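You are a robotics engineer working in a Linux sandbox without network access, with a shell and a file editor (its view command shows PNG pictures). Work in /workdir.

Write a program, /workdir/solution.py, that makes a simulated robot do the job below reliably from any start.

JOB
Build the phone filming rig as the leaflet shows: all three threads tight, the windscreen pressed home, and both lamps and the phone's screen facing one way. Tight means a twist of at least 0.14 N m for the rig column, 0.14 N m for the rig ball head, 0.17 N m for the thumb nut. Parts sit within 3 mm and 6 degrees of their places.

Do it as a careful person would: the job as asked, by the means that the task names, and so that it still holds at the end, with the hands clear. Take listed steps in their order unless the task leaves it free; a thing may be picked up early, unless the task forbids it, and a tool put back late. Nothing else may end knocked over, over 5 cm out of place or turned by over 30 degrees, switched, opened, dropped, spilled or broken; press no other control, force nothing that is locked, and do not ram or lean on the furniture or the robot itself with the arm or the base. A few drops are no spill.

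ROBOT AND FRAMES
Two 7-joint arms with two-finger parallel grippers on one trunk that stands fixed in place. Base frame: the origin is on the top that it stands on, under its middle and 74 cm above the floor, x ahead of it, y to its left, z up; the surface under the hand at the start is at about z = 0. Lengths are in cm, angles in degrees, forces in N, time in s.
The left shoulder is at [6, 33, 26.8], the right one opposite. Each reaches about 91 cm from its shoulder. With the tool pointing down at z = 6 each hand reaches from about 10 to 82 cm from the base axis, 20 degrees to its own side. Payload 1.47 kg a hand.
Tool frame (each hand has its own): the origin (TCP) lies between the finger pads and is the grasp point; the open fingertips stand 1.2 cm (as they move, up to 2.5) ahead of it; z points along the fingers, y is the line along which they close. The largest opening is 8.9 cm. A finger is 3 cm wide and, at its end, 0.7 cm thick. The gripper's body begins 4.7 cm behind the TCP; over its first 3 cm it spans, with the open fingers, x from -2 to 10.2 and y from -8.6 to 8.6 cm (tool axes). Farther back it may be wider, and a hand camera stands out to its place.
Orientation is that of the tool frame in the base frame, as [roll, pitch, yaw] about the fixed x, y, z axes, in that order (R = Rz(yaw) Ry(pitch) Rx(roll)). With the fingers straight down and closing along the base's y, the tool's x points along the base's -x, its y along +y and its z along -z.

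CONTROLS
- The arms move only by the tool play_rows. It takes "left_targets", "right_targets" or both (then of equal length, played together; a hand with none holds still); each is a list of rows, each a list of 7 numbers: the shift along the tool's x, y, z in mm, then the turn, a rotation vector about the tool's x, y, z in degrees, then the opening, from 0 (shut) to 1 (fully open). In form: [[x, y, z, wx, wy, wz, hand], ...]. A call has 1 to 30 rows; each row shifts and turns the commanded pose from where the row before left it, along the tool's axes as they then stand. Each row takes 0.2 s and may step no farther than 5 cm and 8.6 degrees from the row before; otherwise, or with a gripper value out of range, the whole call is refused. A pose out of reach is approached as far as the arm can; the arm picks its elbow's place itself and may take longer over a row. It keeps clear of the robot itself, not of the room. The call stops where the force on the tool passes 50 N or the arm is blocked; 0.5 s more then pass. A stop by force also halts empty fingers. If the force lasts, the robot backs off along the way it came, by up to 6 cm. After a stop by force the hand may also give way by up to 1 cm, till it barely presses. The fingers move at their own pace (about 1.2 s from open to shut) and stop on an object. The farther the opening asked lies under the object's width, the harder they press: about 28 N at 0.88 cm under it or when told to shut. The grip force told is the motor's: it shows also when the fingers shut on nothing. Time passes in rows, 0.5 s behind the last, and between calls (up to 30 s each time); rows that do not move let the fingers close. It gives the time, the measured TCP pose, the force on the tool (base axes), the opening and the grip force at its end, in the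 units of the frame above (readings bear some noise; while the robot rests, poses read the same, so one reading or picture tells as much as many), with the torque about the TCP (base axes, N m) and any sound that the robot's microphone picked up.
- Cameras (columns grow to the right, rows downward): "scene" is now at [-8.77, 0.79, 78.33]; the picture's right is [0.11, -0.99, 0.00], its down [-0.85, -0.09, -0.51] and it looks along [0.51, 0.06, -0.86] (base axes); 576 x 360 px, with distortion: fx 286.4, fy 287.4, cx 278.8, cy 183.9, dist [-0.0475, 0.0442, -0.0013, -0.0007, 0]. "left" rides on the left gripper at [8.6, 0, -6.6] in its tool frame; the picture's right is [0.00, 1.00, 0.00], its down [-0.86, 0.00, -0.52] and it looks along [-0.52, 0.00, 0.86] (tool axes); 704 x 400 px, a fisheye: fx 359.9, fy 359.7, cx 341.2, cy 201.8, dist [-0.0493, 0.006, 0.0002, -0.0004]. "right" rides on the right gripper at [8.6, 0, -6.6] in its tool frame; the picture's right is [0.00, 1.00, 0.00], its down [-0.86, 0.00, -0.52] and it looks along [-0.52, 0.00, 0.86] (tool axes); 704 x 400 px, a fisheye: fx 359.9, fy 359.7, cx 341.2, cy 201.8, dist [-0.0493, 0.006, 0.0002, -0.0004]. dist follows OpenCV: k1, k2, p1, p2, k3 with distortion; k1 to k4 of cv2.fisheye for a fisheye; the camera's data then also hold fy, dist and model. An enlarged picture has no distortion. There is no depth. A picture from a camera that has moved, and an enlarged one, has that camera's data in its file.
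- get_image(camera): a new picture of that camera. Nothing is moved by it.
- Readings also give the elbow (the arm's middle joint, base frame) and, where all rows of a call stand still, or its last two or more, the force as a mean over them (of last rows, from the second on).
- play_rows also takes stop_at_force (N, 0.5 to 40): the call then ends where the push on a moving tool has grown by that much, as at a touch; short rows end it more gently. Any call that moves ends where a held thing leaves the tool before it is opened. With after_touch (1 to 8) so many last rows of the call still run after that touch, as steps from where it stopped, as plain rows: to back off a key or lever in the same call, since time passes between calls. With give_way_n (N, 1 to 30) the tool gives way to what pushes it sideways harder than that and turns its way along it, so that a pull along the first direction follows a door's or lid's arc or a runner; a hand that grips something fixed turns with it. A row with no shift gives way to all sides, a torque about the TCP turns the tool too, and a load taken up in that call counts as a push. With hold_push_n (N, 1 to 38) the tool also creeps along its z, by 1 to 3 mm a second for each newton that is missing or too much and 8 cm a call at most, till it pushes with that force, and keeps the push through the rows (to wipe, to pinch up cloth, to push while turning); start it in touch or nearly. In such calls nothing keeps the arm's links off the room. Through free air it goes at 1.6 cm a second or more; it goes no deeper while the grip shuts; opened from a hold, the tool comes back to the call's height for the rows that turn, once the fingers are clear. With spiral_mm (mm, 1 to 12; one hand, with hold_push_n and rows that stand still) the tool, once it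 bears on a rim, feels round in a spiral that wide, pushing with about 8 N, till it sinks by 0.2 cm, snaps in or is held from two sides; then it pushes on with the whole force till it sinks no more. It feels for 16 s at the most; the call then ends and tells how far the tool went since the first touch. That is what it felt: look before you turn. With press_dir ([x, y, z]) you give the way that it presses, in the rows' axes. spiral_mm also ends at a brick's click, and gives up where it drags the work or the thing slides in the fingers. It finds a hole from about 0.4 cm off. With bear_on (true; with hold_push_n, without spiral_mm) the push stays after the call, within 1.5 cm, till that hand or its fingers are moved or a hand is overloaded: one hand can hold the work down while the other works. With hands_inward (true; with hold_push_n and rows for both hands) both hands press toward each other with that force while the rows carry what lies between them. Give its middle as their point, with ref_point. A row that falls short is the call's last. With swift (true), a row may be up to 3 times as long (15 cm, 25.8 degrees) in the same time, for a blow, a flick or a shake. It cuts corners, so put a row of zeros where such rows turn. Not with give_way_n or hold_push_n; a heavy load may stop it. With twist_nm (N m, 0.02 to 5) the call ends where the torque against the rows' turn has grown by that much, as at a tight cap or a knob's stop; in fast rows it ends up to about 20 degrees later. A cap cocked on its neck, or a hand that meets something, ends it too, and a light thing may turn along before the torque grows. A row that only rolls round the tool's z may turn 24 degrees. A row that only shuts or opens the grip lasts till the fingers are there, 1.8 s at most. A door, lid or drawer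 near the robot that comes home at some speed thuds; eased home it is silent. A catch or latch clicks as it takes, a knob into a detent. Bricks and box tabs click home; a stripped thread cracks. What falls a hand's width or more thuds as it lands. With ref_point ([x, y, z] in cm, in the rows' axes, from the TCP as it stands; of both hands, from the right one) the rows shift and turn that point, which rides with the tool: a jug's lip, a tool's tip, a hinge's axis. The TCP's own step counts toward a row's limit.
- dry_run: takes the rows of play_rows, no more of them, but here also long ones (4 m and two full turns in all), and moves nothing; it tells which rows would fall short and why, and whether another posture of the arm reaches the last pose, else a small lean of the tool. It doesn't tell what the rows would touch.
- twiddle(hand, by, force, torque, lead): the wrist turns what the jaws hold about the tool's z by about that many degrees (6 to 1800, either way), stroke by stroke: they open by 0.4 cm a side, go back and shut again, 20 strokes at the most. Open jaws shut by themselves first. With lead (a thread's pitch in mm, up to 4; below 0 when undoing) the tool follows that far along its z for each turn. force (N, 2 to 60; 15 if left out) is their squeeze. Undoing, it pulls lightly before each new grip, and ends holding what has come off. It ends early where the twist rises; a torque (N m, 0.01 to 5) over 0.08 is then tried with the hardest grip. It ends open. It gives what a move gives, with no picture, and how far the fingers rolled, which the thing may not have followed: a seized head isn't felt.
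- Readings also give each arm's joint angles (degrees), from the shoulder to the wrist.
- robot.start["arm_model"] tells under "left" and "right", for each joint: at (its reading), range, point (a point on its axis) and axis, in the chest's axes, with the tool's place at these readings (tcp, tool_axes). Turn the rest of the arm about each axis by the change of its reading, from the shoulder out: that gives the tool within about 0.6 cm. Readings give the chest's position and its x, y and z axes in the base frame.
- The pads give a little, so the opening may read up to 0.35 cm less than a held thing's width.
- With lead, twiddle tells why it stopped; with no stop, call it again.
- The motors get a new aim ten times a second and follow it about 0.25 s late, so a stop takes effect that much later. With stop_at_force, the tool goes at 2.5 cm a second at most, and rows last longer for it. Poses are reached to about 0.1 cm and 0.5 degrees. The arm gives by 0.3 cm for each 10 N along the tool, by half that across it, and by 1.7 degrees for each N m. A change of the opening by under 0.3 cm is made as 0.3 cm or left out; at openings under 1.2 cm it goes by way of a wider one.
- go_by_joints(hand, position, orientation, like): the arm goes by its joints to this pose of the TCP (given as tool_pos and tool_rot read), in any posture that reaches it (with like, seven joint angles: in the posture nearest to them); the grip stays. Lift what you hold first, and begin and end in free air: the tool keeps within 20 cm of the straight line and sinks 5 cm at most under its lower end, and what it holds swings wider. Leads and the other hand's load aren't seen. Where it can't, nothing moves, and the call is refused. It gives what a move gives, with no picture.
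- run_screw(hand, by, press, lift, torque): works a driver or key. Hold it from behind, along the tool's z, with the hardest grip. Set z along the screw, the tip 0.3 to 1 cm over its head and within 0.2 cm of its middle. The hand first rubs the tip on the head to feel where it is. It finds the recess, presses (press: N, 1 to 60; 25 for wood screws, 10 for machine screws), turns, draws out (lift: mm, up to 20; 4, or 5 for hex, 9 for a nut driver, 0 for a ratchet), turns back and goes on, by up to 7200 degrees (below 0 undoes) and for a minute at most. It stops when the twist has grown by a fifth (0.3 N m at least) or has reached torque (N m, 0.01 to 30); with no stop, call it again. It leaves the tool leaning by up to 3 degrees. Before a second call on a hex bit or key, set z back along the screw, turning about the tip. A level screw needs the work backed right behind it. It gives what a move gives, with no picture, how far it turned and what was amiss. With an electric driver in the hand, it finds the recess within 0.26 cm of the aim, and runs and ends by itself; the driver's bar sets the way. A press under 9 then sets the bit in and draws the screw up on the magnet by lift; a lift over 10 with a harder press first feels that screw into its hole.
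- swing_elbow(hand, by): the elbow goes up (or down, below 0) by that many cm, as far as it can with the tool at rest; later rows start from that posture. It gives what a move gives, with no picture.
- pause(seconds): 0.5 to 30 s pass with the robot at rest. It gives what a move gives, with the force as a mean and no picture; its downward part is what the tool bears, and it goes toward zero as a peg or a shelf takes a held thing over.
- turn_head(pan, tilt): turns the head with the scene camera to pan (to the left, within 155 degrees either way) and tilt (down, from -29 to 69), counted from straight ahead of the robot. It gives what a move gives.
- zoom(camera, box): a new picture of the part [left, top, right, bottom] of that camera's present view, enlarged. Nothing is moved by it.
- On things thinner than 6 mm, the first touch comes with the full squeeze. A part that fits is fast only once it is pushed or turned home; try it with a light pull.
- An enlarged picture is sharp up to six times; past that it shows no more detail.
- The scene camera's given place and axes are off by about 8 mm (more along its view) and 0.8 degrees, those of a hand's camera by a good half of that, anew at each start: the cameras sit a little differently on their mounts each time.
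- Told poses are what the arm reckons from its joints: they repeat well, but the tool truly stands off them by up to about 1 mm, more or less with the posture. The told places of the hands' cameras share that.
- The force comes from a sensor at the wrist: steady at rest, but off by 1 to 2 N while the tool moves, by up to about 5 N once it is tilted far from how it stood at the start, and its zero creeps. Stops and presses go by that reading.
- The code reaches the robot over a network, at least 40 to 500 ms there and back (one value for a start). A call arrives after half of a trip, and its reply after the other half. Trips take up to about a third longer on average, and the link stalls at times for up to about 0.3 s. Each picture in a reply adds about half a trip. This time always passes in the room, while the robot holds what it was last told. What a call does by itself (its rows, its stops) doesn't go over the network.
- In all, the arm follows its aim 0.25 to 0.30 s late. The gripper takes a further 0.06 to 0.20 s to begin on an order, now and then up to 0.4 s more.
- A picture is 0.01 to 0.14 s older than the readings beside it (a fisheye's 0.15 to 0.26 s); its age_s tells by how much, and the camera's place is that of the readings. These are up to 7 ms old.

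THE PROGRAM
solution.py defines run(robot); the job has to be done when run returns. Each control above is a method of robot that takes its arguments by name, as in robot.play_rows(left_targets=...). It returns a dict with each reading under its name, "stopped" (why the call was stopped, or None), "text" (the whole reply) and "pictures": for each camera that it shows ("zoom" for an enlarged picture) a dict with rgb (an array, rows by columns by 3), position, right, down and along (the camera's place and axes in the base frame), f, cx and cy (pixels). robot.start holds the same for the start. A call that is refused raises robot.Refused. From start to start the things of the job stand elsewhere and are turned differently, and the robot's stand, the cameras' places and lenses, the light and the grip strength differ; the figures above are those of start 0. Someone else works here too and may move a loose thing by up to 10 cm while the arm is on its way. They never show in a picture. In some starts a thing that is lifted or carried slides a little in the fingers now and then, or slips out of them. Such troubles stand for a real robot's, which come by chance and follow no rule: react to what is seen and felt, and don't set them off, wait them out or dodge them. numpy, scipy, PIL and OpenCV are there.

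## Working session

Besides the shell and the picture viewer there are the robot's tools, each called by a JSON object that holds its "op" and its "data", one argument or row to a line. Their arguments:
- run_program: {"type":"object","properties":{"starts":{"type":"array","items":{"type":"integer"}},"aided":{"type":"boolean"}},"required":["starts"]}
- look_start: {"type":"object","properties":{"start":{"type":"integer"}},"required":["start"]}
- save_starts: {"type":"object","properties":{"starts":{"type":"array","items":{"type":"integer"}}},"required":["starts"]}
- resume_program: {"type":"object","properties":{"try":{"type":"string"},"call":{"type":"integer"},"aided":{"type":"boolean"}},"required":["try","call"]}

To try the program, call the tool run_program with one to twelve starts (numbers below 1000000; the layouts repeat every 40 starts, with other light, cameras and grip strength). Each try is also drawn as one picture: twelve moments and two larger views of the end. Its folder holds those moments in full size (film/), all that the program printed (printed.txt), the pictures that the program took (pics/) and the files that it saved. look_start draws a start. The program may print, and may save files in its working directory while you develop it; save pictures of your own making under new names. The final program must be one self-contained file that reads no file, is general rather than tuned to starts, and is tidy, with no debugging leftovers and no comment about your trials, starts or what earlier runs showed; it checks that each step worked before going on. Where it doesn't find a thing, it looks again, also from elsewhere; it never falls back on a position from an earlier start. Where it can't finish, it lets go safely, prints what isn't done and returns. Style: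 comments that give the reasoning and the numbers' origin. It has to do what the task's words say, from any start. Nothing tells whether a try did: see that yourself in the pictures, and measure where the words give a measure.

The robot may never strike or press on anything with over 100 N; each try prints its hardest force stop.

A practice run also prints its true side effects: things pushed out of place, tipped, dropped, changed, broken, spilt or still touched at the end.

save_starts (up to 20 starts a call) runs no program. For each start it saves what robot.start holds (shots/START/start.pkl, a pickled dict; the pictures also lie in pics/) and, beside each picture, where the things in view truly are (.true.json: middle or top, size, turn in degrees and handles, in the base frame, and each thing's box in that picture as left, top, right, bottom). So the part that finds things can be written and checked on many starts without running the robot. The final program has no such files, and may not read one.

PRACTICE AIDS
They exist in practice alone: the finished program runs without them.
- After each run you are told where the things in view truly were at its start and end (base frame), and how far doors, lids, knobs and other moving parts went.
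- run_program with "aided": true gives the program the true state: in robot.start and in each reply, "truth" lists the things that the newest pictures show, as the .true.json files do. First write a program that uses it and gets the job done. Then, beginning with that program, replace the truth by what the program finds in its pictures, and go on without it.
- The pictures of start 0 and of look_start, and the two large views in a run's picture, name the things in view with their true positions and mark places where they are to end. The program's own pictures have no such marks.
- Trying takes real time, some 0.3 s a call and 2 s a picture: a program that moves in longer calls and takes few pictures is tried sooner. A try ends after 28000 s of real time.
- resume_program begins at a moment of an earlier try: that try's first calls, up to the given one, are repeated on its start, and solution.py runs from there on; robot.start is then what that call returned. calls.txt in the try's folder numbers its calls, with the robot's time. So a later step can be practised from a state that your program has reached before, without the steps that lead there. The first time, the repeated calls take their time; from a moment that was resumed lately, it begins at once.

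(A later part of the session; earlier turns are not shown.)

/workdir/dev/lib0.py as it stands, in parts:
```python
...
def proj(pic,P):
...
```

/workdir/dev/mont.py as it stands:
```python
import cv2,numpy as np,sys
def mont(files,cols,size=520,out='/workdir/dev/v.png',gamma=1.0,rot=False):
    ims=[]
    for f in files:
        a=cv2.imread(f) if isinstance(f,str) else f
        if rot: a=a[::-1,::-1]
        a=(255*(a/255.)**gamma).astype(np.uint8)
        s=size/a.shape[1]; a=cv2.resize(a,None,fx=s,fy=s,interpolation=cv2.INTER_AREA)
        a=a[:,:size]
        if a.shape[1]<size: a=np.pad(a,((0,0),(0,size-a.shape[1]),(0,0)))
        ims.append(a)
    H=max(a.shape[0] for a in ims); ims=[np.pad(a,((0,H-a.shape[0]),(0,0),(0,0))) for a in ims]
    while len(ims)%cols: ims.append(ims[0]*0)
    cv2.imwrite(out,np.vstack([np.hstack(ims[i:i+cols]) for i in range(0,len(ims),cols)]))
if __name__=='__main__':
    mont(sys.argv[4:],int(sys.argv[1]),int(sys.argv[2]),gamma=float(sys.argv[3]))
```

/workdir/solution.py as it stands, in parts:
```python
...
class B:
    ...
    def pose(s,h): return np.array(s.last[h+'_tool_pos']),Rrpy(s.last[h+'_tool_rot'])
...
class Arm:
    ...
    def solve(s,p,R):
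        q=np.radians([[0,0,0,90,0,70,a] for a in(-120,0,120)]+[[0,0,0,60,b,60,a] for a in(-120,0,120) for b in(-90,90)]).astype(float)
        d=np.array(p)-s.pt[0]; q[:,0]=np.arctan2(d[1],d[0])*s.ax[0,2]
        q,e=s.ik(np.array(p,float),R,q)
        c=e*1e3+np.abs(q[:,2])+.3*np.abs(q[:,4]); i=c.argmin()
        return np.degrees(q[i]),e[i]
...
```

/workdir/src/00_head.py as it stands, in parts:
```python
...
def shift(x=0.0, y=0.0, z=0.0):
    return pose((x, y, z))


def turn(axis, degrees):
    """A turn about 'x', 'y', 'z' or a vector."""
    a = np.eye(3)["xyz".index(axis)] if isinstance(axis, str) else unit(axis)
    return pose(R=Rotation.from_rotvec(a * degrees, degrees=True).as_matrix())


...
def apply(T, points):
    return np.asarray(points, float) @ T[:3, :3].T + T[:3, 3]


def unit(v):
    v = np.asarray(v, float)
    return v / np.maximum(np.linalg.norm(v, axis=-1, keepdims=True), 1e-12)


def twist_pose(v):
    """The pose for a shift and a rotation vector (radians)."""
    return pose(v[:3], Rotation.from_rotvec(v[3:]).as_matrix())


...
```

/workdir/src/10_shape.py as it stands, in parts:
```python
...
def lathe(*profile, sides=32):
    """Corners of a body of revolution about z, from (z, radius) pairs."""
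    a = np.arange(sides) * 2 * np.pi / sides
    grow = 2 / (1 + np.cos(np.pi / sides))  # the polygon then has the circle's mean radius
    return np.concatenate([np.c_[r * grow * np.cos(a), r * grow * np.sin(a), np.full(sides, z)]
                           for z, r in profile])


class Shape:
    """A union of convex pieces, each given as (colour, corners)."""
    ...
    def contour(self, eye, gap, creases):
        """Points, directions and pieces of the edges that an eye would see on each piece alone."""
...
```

View /workdir/dev/v.png

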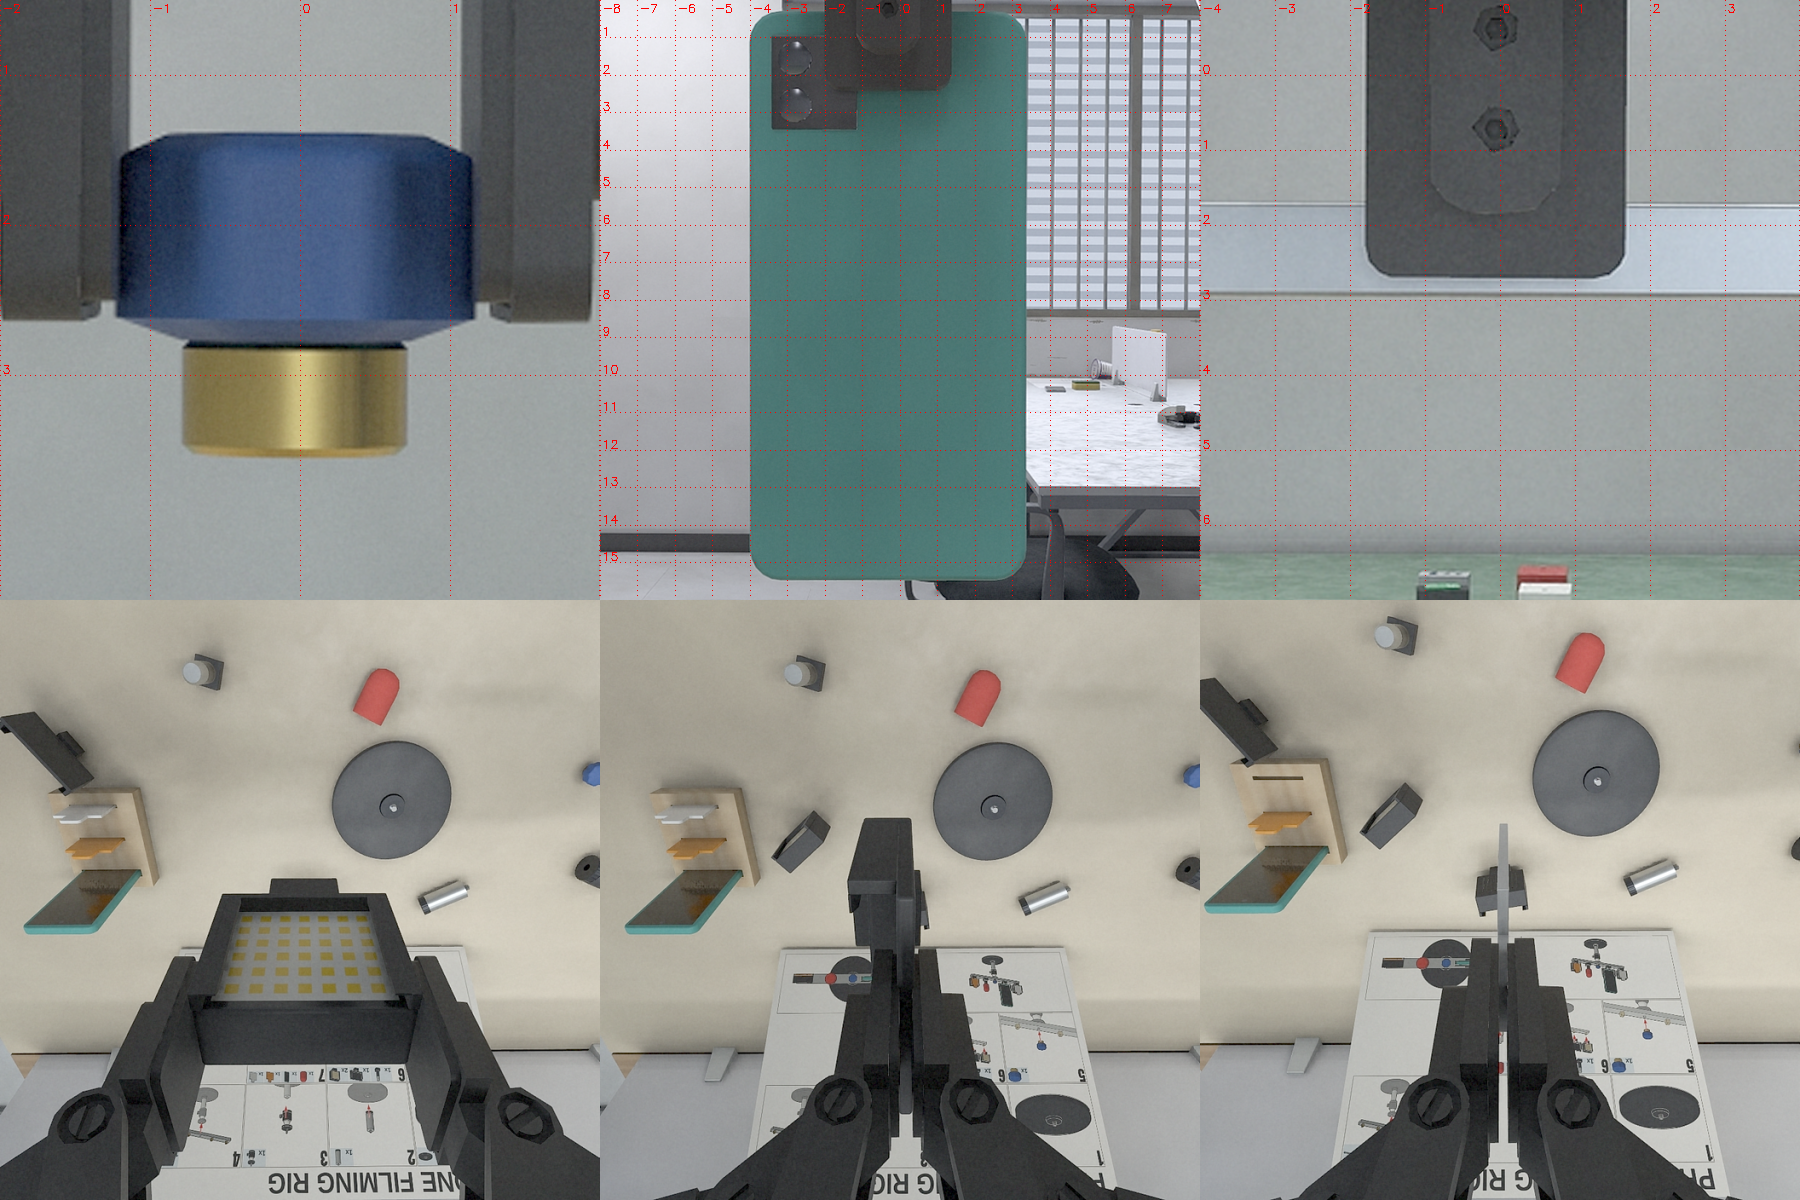

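```bash
cd /workdir; cat > src/20_fit.py <<'E'


# ---------------------------------------------------------------- measuring a pose in a picture

class Body:
    """A shape at a pose."""

    def __init__(self, shape, T):
        self.shape, self.T = shape, T

    def middle(self):
        return apply(self.T, self.shape.middle)

    def cloud(self):
        return apply(self.T, self.shape.cloud())


class View:
    """An enlarged picture, which has no distortion.  `mount` corrects the camera's told pose."""

    def __init__(self, picture, mount, gripper=None):
        axes = np.column_stack([picture[k] for k in ("right", "down", "along")])
        self.told = pose(picture["position"], Rotation.from_matrix(axes).as_matrix())
        self.T = self.told @ mount
        self.f, self.centre = picture["f"], np.array([picture["cx"], picture["cy"]])
        self.rgb = picture["rgb"].astype(np.float32)
        self.smooth = cv2.GaussianBlur(self.rgb, (0, 0), 0.8)
        self.size = np.array(self.rgb.shape[1::-1])
        self.gripper = gripper

    @property
    def eye(self):
        return self.T[:3, 3]

    def project(self, points):
        c = (points - self.eye) @ self.T[:3, :3]
        return c[..., :2] / np.maximum(c[..., 2:], 1e-3) * self.f + self.centre

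    def rays(self, uv):
        c = (uv - self.centre) / self.f
        return unit(np.concatenate([c, np.ones(c.shape[:-1] + (1,))], -1)) @ self.T[:3, :3].T

    def at_height(self, uv, z):
        rays = self.rays(np.asarray(uv, float))
        return self.eye + rays * (z - self.eye[2]) / np.minimum(rays[..., 2:], -1e-3)

    def inside(self, uv, margin=0):
        return ((uv >= margin) & (uv < self.size - 1 - margin)).all(-1)

    def scale(self, point):
        """Pixels to the cm at a point."""
        return self.f / max((point - self.eye) @ self.T[:3, 2], 1.0)

    def cast(self, uv, bodies):
        """For each pixel: the distance to the nearest body, its index (-1 for none) and its piece."""
        rays = self.rays(uv)
        depth, which, piece = np.full(len(uv), np.inf), np.full(len(uv), -1), np.full(len(uv), -1)
        for i, body in enumerate(bodies):
            to = body.middle() - self.eye
            if not (to @ to - np.maximum(rays @ to, 0) ** 2 < body.shape.radius ** 2).any():
                continue
            d, k = body.shape.cast(apply(inv(body.T), self.eye), rays @ body.T[:3, :3])
            nearer = d < depth - 1e-4
            depth[nearer], which[nearer], piece[nearer] = d[nearer], i, k[nearer]
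        return depth, which, piece


class Edges:
    """A body's visible edges in a view, and how strongly the picture shows an edge across each."""

    STEP = 0.5  # pixels between two samples across an edge

    def __init__(self, view, body, others, reach):
        self.view, shape = view, body.shape
        scale = view.scale(body.middle())
        gap = max(5.0 / scale, 0.08)
        points, along, owner, rim = shape.contour(apply(inv(body.T), view.eye), gap, True)
        world = apply(body.T, points)
        uv = view.project(world)
        keep = view.inside(uv, 4)
        points, along, owner, rim, world, uv = (a[keep] for a in (points, along, owner, rim, world, uv))
        tangent = unit(view.project(apply(body.T, points + 0.01 * along)) - uv)
        normal = tangent[:, ::-1] * [1, -1]

        # A ray on either side of an edge tells whether it is hidden, and what it stands out against.
        scene = [body] + list(others) + ([view.gripper] if view.gripper else [])
        depth, which, piece = (a.reshape(2, -1) for a in
                               view.cast(np.concatenate([uv - normal, uv + normal]), scene))
        own = (which == 0) & (piece == owner)
        outer, n = np.where(own[1] & ~own[0], 0, 1), np.arange(len(uv))
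        normal = normal * (2 * outer - 1)[:, None]
        behind = depth[outer, n] - np.linalg.norm(world - view.eye, axis=1)
        colour = np.array([shape.colours[k] for k in owner], dtype=object)
        against = np.array([scene[i].shape.colours[k] if i >= 0 else "table"
                            for i, k in zip(which[outer, n], piece[outer, n])], dtype=object)
        alike = colour == against
        keep = (np.where(rim, own[0] != own[1], own.all(0)) & (behind > -0.15) & (against != "gripper")
                & ~(rim & alike & (behind < 0.3)))
        self.points, self.uv, self.normal = points[keep], uv[keep], normal[keep]
        self.colour, self.owner = colour[keep], owner[keep]
        # Edges between faces of one colour show only by their shading, if at all.
        self.sure = ~alike[keep]
        self.weight = np.where(self.sure, 1.0, 0.3)

        half = int(max(reach * scale, 3) / self.STEP) + 4
        self.offsets = np.arange(-half, half + 1) * self.STEP
        self.tolerance = max(1.2, 0.03 * scale)  # pixels; the models are good to 0.3 mm
        self.strength = np.zeros((len(self.uv), len(self.offsets)), np.float32)
        if len(self.uv):
            self._read(tangent[keep], against[keep])

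    def _read(self, tangent, against):
        across = self.uv[:, None] + self.offsets[:, None] * self.normal[:, None]
        profile = sum(cv2.remap(self.view.smooth, (across + s * tangent[:, None]).astype(np.float32), None,
                                cv2.INTER_LINEAR, borderMode=cv2.BORDER_REPLICATE) for s in (-2, 0, 2)) / 3
        step = np.zeros_like(profile)
        step[:, 2:-2] = profile[:, 4:] - profile[:, :-4]
        self.slope = np.linalg.norm(step, axis=2)
        level = profile.mean(2)
        contrast = self.slope / (level + 25)  # relative, so that it holds in any light
        # Black plastic is darker than whatever else there is.
        dark = (self.colour == "black").astype(float) - (against == "black")
        contrast *= np.where(dark[:, None] * step.sum(2) < 0, 0.25, 1.0)
        peak = np.zeros(contrast.shape, bool)
        peak[:, 1:-1] = (self.slope[:, 1:-1] >= self.slope[:, :-2]) & (self.slope[:, 1:-1] > self.slope[:, 2:])
        # Grain and soft shadows stay under a contrast of 0.05; from 0.25 on an edge is plain.
        self.strength = (peak * np.clip((contrast - 0.05) / 0.2, 0, 1) ** 0.5).astype(np.float32)

    def misfit(self, T):
        """How far the edges move across themselves when the body takes this pose."""
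        return ((self.view.project(apply(T, self.points)) - self.uv) * self.normal).sum(1)

    def nearest(self, at, width):
        """Place and strength of the picture's edge that best explains each offset."""
        gain = self.strength * np.exp(-0.5 * ((self.offsets - at[:, None]) / width) ** 2)
        k = gain.argmax(1).clip(1, len(self.offsets) - 2)
        n = np.arange(len(k))
        if not len(k):
            return at, at
        a, b, c = (self.slope[n, k + d] for d in (-1, 0, 1))
        top = np.clip(0.5 * (a - c) / np.minimum(a - 2 * b + c, -1e-6), -1, 1)
        return self.offsets[k] + top * self.STEP, self.strength[n, k]


def jacobian(function, n):
    return np.stack([(function(1e-4 * e) - function(-1e-4 * e)) / 2e-4 for e in np.eye(n)], 1)


class Fit:
    """The pose of a body that puts its edges on those in some views.

    It may leave its present pose by about `sigma`: three shifts (cm) and three turns (degrees) in
    the axes of `frame`.  `quality` is the share of the outline that the pictures then confirm.
    """

    def __init__(self, views, body, others, frame, sigma):
        self.start, self.frame = body.T, frame
        self.sigma = np.concatenate([sigma[:3], np.radians(sigma[3:])])
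        moved, x = Body(body.shape, body.T), np.zeros(6)
        size = np.linalg.norm(body.middle() - frame[:3, 3]) + body.shape.radius
        reach = min(2.2 * math.hypot(self.sigma[:3].max(), self.sigma[3:].max() * size), 2.0)
        for stage, r in enumerate((reach, max(reach / 4, 0.12), 0.08)):
            self.edges = [Edges(v, moved, others, r) for v in views]
            self.count = sum(e.sure.sum() for e in self.edges)
            if self.count < 12:
                self.T, self.quality, self.spread = body.T, 0.0, self.sigma
                return
            base = x
            J = np.concatenate([jacobian(lambda d: e.misfit(self._pose(base + d)), 6) for e in self.edges])
            if stage < 2:
                x = base + self._search(J, base, 1.0 if stage == 0 else 0.3)
            x = self._polish(J, base, x)
            moved.T = self._pose(x)
        self.T, self.moved = moved.T, x * self.sigma

    def _pose(self, x):
        return self.frame @ twist_pose(x * self.sigma) @ inv(self.frame) @ self.start

    def _split(self, values):
        return zip(self.edges, np.split(values, np.cumsum([len(e.uv) for e in self.edges])[:-1], axis=-1))

    def _search(self, J, base, spread):
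        """Cross-entropy search, first on blurred edges, so that a wrong edge nearby is no trap."""
        rng = np.random.default_rng(0)
        mean, cov = np.zeros(6), np.eye(6) * spread ** 2
        for _ in range(6):
            tries = rng.multivariate_normal(mean, cov, 500)
            tries[0], tries[1] = mean, 0
            score = -0.003 * ((base + tries) ** 2).sum(1) * self.count
            for e, at in self._split(tries @ J.T):
                if not len(e.uv):
                    continue
                width = max(0.3 * at.std(0).mean(), e.tolerance) / e.STEP
                blurred = e.strength.copy()
                for d in range(1, min(int(2 * width) + 1, blurred.shape[1])):
                    fade = math.exp(-0.5 * (d / width) ** 2)
                    np.maximum(blurred[:, d:], fade * e.strength[:, :-d], out=blurred[:, d:])
                    np.maximum(blurred[:, :-d], fade * e.strength[:, d:], out=blurred[:, :-d])
                blurred[:, [0, -1]] = 0
                k = ((at - e.offsets[0]) / e.STEP).round().astype(int).clip(0, blurred.shape[1] - 1)
                score += blurred[np.arange(len(e.uv)), k] @ e.weight
            best = tries[np.argsort(-score)[:30]]
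            mean, cov = best.mean(0), 1.3 * np.cov(best.T) + 1e-8 * np.eye(6)
        return best[0]

    def _polish(self, J, base, x):
        """Gauss-Newton steps toward the nearest edges."""
        for width in (3, 2, 1.5, 1, 1):
            miss, weight, good = [], [], []
            for e, at in self._split(J @ (x - base)):
                place, strength = e.nearest(at, width * e.tolerance)
                r = (place - at) / e.tolerance
                miss.append(place - at)
                # Neighbouring samples share their errors: each counts as if 1.5 tolerances off.
                weight.append(e.weight * strength / (1 + (r / width) ** 2) ** 2 / (1.5 * e.tolerance) ** 2)
                good.append((np.minimum(2 * strength, 1) * (abs(r) < 1.5))[e.sure])
            miss, weight = np.concatenate(miss), np.concatenate(weight)
            H = J.T @ (J * weight[:, None]) + np.eye(6)
            x = x + np.linalg.solve(H, J.T @ (weight * miss) - x)
        self.quality = float(np.concatenate(good).mean())
        self.spread = np.sqrt(np.diag(np.linalg.inv(H))) * self.sigma
        return x
E
cat > src/15_parts.py <<'E'


def moved(T, corners):
    return apply(T, corners)


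FOOT = ("black", box(1.3, 1.3, (0, 1.7), 0.05))
PEGS = (-15.0, -6.6, 6.6, 15.0)
SHAPES = {
    "base": Shape(("black", lathe((0, 6.9), (0.1, 7.0), (1.25, 7.0), (1.4, 6.85), sides=96)),
                  ("black", lathe((1.4, 1.5), (2.0, 1.5))),
                  ("steel", lathe((2.0, 0.4), (2.6, 0.4), (2.7, 0.3), sides=16))),
    "column": Shape(("black", lathe((0, 1.2), (0.05, 1.25), (0.9, 1.25))),
                    ("steel", lathe((0.9, 1.2), (6.0, 1.2))),
                    ("steel", lathe((6.0, 0.4), (6.6, 0.4), (6.7, 0.3), sides=16))),
    "ball head": Shape(("black", lathe((0, 1.65), (3.0, 1.65), (3.6, 1.2))),
                       ("steel", lathe((3.6, 1.15), (4.0, 1.1), (4.4, 0.9), (4.8, 0.45), sides=24)),
                       ("steel", lathe((4.8, 0.45), (5.5, 0.45), sides=16)),
                       ("black", lathe((5.5, 2.0), (6.2, 2.0))),
                       ("steel", lathe((6.2, 0.27), (7.8, 0.27), (7.9, 0.2), sides=12))),
    "bar": Shape(("steel", box(16.2, 1.4, (0, 1.2), 0.05)),
                 *[("brass", shift(x)[:3, 3] + np.concatenate([box(0.5, 0.5, (1.2, 2.2)), box(0.35, 0.35, (1.2, 2.4))]))
                   for x in PEGS]),
    "nut": Shape(("brass", lathe((0, 0.68), (0.06, 0.75), (0.75, 0.75))),
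                 ("blue", lathe((0.75, 0.7), (0.9, 1.16), (1.95, 1.16), (2.1, 0.85)))),
    "lamp": Shape(FOOT, ("black", box(2.9, (-0.95, 1.25), (1.7, 6.7), 0.12)),
                  ("black", box((2.6, 2.9), (-1.6, -0.95), (2.0, 6.7), 0.04)),
                  ("black", box((-2.9, -2.6), (-1.6, -0.95), (2.0, 6.7), 0.04)),
                  ("black", box((2.1, 2.6), (-1.6, -1.42), (2.0, 6.5))),
                  ("black", box((-2.6, -2.1), (-1.6, -1.42), (2.0, 6.5))),
                  ("black", box(2.9, (-1.6, -0.95), (1.7, 2.0), 0.04))),
    "cradle": Shape(FOOT, ("black", box(4.05, (-0.7, 0.9), (1.7, 2.2), 0.08)),
                    ("black", box(4.05, (0.5, 0.9), (2.2, 7.0), 0.1)),
                    ("black", box((3.65, 4.05), (-0.7, 0.5), (2.2, 6.2), 0.04)),
                    ("black", box((-4.05, -3.65), (-0.7, 0.5), (2.2, 6.2), 0.04)),
                    ("black", box((3.1, 3.65), (-0.7, -0.5), (2.2, 6.0))),
                    ("black", box((-3.65, -3.1), (-0.7, -0.5), (2.2, 6.0)))),
    "microphone": Shape(FOOT, ("black", lathe((1.7, 0.95), (5.2, 0.95))),
                        ("steel", lathe((5.2, 0.93), (7.35, 0.93), (7.6, 0.75)))),
    "windscreen": Shape(("red", lathe((0, 1.7), (3.2, 1.7), (3.9, 1.5), (4.45, 1.0), (4.7, 0.3)))),
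    "phone": Shape(("teal", np.concatenate([apply(shift(x, 0, z) @ turn("x", 90), lathe((-0.42, 0.7), (-0.3, 0.8), (0.3, 0.8), (0.42, 0.7), sides=16))
                                            for x in (-2.8, 2.8) for z in (0.8, 14.0)]))),
}
for _colour in ("white", "orange"):
    SHAPES[_colour + " filter"] = Shape((_colour, np.concatenate([box(2.55, 0.15, (0.12, 4.7)), box(2.43, 0.07, (0, 4.7))])),
                                        (_colour, box(1.1, 0.15, (4.7, 6.4))))
E
cat > dev/build.sh <<'E'
#!/bin/bash
# usage: build.sh [extra files appended]
cd /workdir; cat src/*.py "$@" > solution.py; cat src/*.py > dev/S.py
E
chmod +x dev/build.sh; dev/build.sh
cat > dev/vis.py <<'E'
import sys; sys.path.insert(0,'/workdir/dev')
from S import *
import pickle,time
from mont import mont
def overlay(view,bodies,others=(),mag=0,gamma=.6,crop=True):
    im=(255*(view.rgb[...,::-1]/255)**gamma).astype(np.uint8).copy(); U=[]
    for b in bodies:
        e=Edges(view,b,[o for o in list(bodies)+list(others) if o is not b],0.15)
        pl,st=e.nearest(np.zeros(len(e.uv)),2*e.tolerance); U.append(e.uv)
        for u,n,p,s,su in zip(e.uv,e.normal,pl,st,e.sure):
            ok=abs(p)<1.5*e.tolerance and s>.2
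            if mag and s>.2: cv2.line(im,tuple((u*16).astype(int)),tuple(((u+n*p*mag)*16).astype(int)),(255,0,255),1,cv2.LINE_AA,4)
            cv2.circle(im,tuple((u*16).astype(int)),18,((0,255,0) if su else (255,255,0)) if ok else (0,0,255),-1,cv2.LINE_AA,4)
    U=np.concatenate(U)
    if crop and len(U):
        c=(U.min(0)+U.max(0))/2; h=min((U.max(0)-U.min(0)).max()/2+30,min(view.size)/2); c=np.clip(c,h,view.size-h); im=im[int(c[1]-h):int(c[1]+h),int(c[0]-h):int(c[0]+h)]
    return im
E
cat > dev/t1.py <<'E'
from vis import *
d='runs/007_start0/'
def V(n): return View(pickle.load(open(d+n+'.pkl','rb')),np.eye(4))
def lying(c,u,mid,tilt=90): return pose(c)@turn('z',u)@turn('y',tilt)@shift(z=-mid)
init={'base':('weighted_rig_base',shift(37.5,5.5)),'column':('rig_column',lying([50,14,1.2],117,3.35)),'ball head':('rig_ball_head',lying([46.9,35.2,1.9],67,3.95,87)),
'bar':('cross_bar',shift(36.6,45.3)@turn('z',174)),'nut':('thumb_nut',shift(34,28.3)),'lamp':('video_lamp_',shift(40.9,-16.6)@turn('z',-48)),'cradle':('phone_cradle_',shift(31.1,-31.3)@turn('z',33)),
'microphone':('rig_microphone_',shift(23.9,-14.5)@turn('z',164)),'windscreen':('foam_windscreen_',lying([26,2.8,1.7],155,2.35))}
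ims=[]
for k,(n,T) in init.items():
    for i in (0,2):
        v=V(n+str(i)); b=Body(SHAPES[k],T); t=time.time()
        f=Fit([v],b,[],pose(b.middle()),[.4,.4,.4,2,2,3]); b.T=f.T
        print(k,i,round(f.quality,2),f.count,f.moved[:3].round(2),np.degrees(f.moved[3:]).round(1),round(time.time()-t,2))
        ims.append(overlay(v,[b]))
mont(ims,6,320)
E
python3 dev/t1.py
```

```text
base 0 0.97 367 [-0.03  0.34  0.1 ] [0.6 1.1 0.1] 0.07
base 2 0.99 353 [-0.41  0.09  0.01] [ 0.5 -0.1  0.4] 0.06
column 0 0.9 250 [-0.05  0.39  0.19] [0.2 0.3 0.3] 0.05
column 2 0.95 243 [-0.38  0.1   0.04] [0.6 0.1 0.6] 0.04
ball head 0 0.71 367 [ 0.1  -0.08 -0.06] [-1.3 -0.5  1.1] 0.06
ball head 2 0.63 344 [-0.26 -0.36  0.31] [-1.   0.2  0.5] 0.07
bar 0 0.99 287 [-0.08  0.35 -0.69] [ 0.1 -0.8 -0.2] 0.05
bar 2 0.81 367 [-0.3   0.21 -0.25] [ 0.2 -0.3  0. ] 0.06
nut 0 0.73 91 [-0.12  0.4   0.49] [-0.1 -0.1  0.7] 0.03
nut 2 0.85 112 [-0.52 -0.05  0.36] [ 1.3 -2.1  0.3] 0.04
lamp 0 0.86 225 [-0.03  0.    0.3 ] [ 0.8 -0.5 -0. ] 0.06
lamp 2 0.98 285 [ 0.08 -0.11  0.12] [ 0.4 -0.8 -0.3] 0.07
cradle 0 1.0 253 [0.04 0.03 0.25] [-0.1 -0.5 -0.2] 0.05
cradle 2 0.99 284 [ 0.08 -0.15  0.22] [ 0.2 -0.4 -0.3] 0.07
microphone 0 1.0 202 [0.01 0.04 0.39] [-0.2 -0.5  0.1] 0.04
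microphone 2 0.98 237 [ 0.01 -0.11  0.25] [ 0.4 -0.5 -0. ] 0.05
windscreen 0 0.95 185 [-0.07  0.05  0.36] [ 0.5  1.2 -0.2] 0.04
windscreen 2 0.96 185 [-0.04 -0.08  0.27] [0.4 1.1 0.7] 0.04
```

View /workdir/dev/v.png

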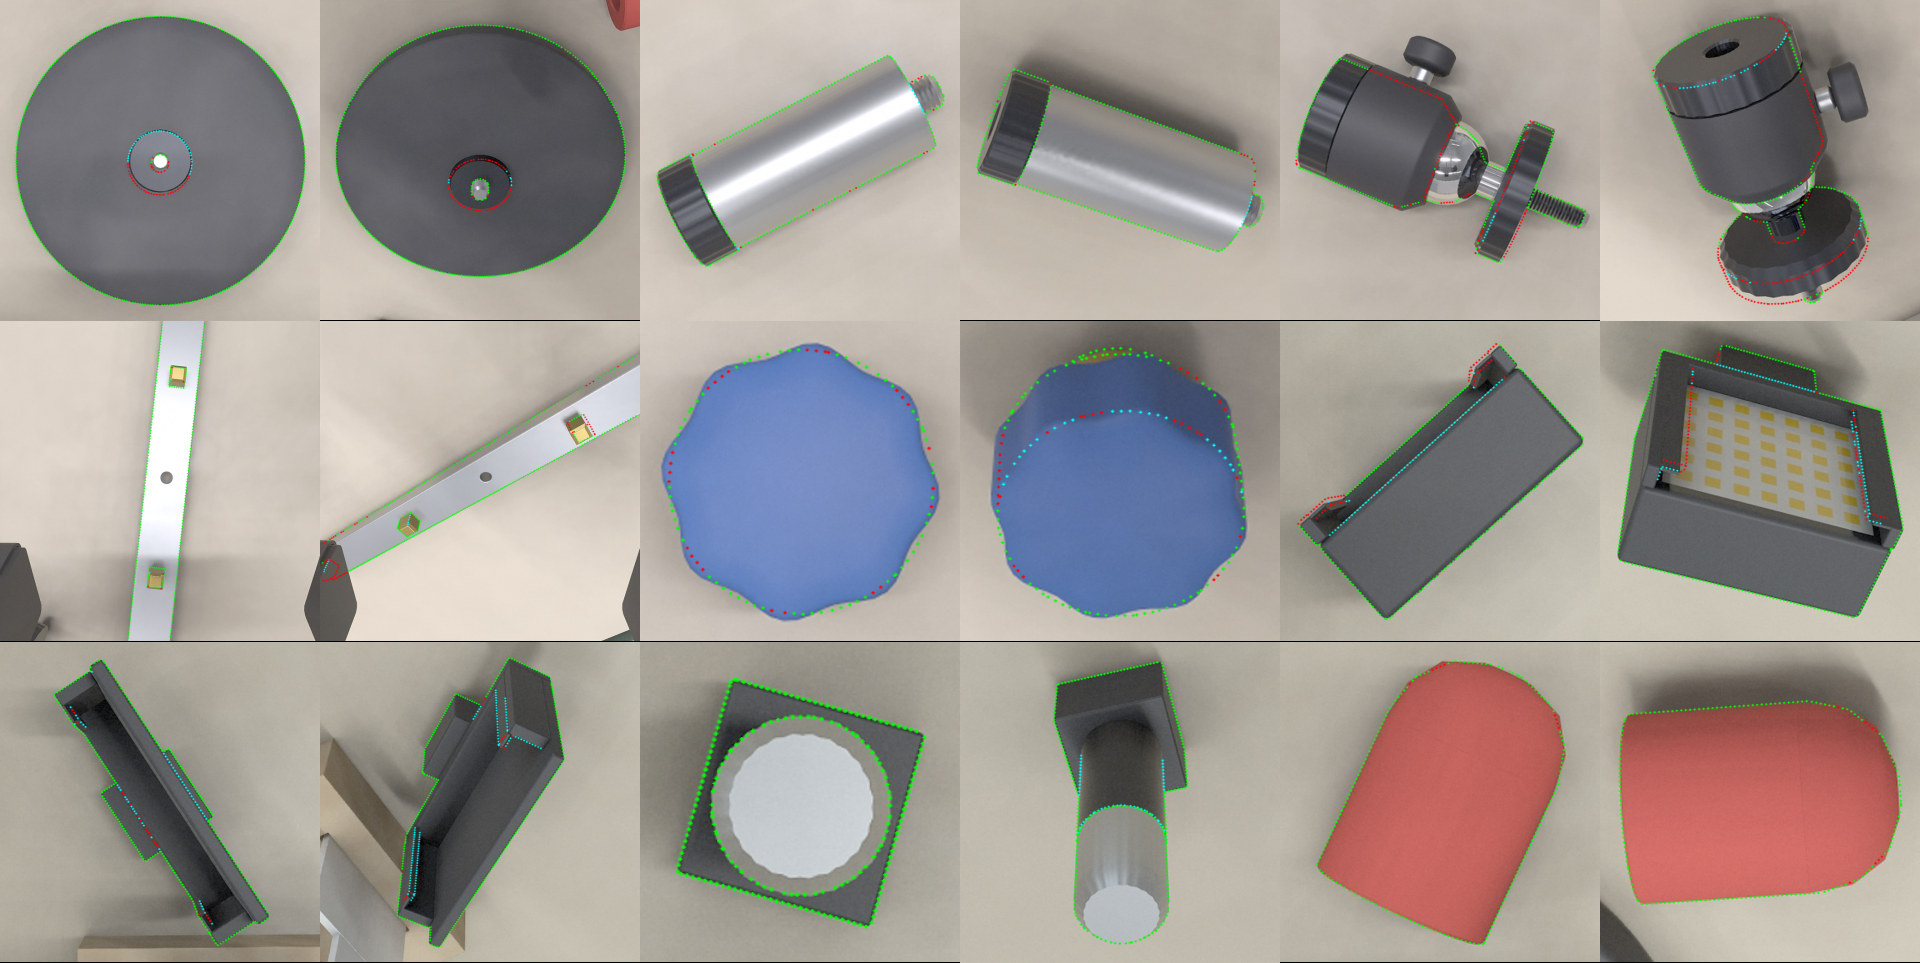

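```bash
cd /workdir
python3 - <<'E'
import sys; sys.path.insert(0,'dev')
from lib0 import *
import cv2
pic=pickle.load(open('runs/008_start0/post2.pkl','rb'))
im=cv2.resize(pic['rgb'][...,::-1].copy(),None,fx=2,fy=2)
for x,z in [(0,0),(5,0),(-5,0),(0,5),(0,10),(0,20),(0,30),(0,40),(0,50),(-5,30),(-5,50)]:
    for y in(-5,0,5):
        u=proj(pic,[x,y,z])[0]*2; cv2.circle(im,tuple(u.astype(int)),2,(0,0,255),-1)
    cv2.putText(im,f'{x},{z}',tuple(u.astype(int)+[5,0]),0,.4,(0,0,255))
a=im[150:800,480:880]
st=pickle.load(open('shots/7/start.pkl','rb')); pic=st['pictures']['scene']
im=cv2.resize(pic['rgb'][...,::-1].copy(),None,fx=4,fy=4)
for x,z in [(0,0),(5,0),(-5,0),(0,10),(0,20),(0,30),(0,40),(5,10),(5,20)]:
    for y in(-5,0,5):
        u=proj(pic,[x,y,z])[0]*4; cv2.circle(im,tuple(u.astype(int)),2,(0,0,255),-1)
    cv2.putText(im,f'{x},{z}',tuple(u.astype(int)+[5,0]),0,.4,(0,0,255))
cv2.imwrite('dev/v.png',np.hstack([a,im[790:1440,950:1450]]))
E
```

```text
(no output)
```

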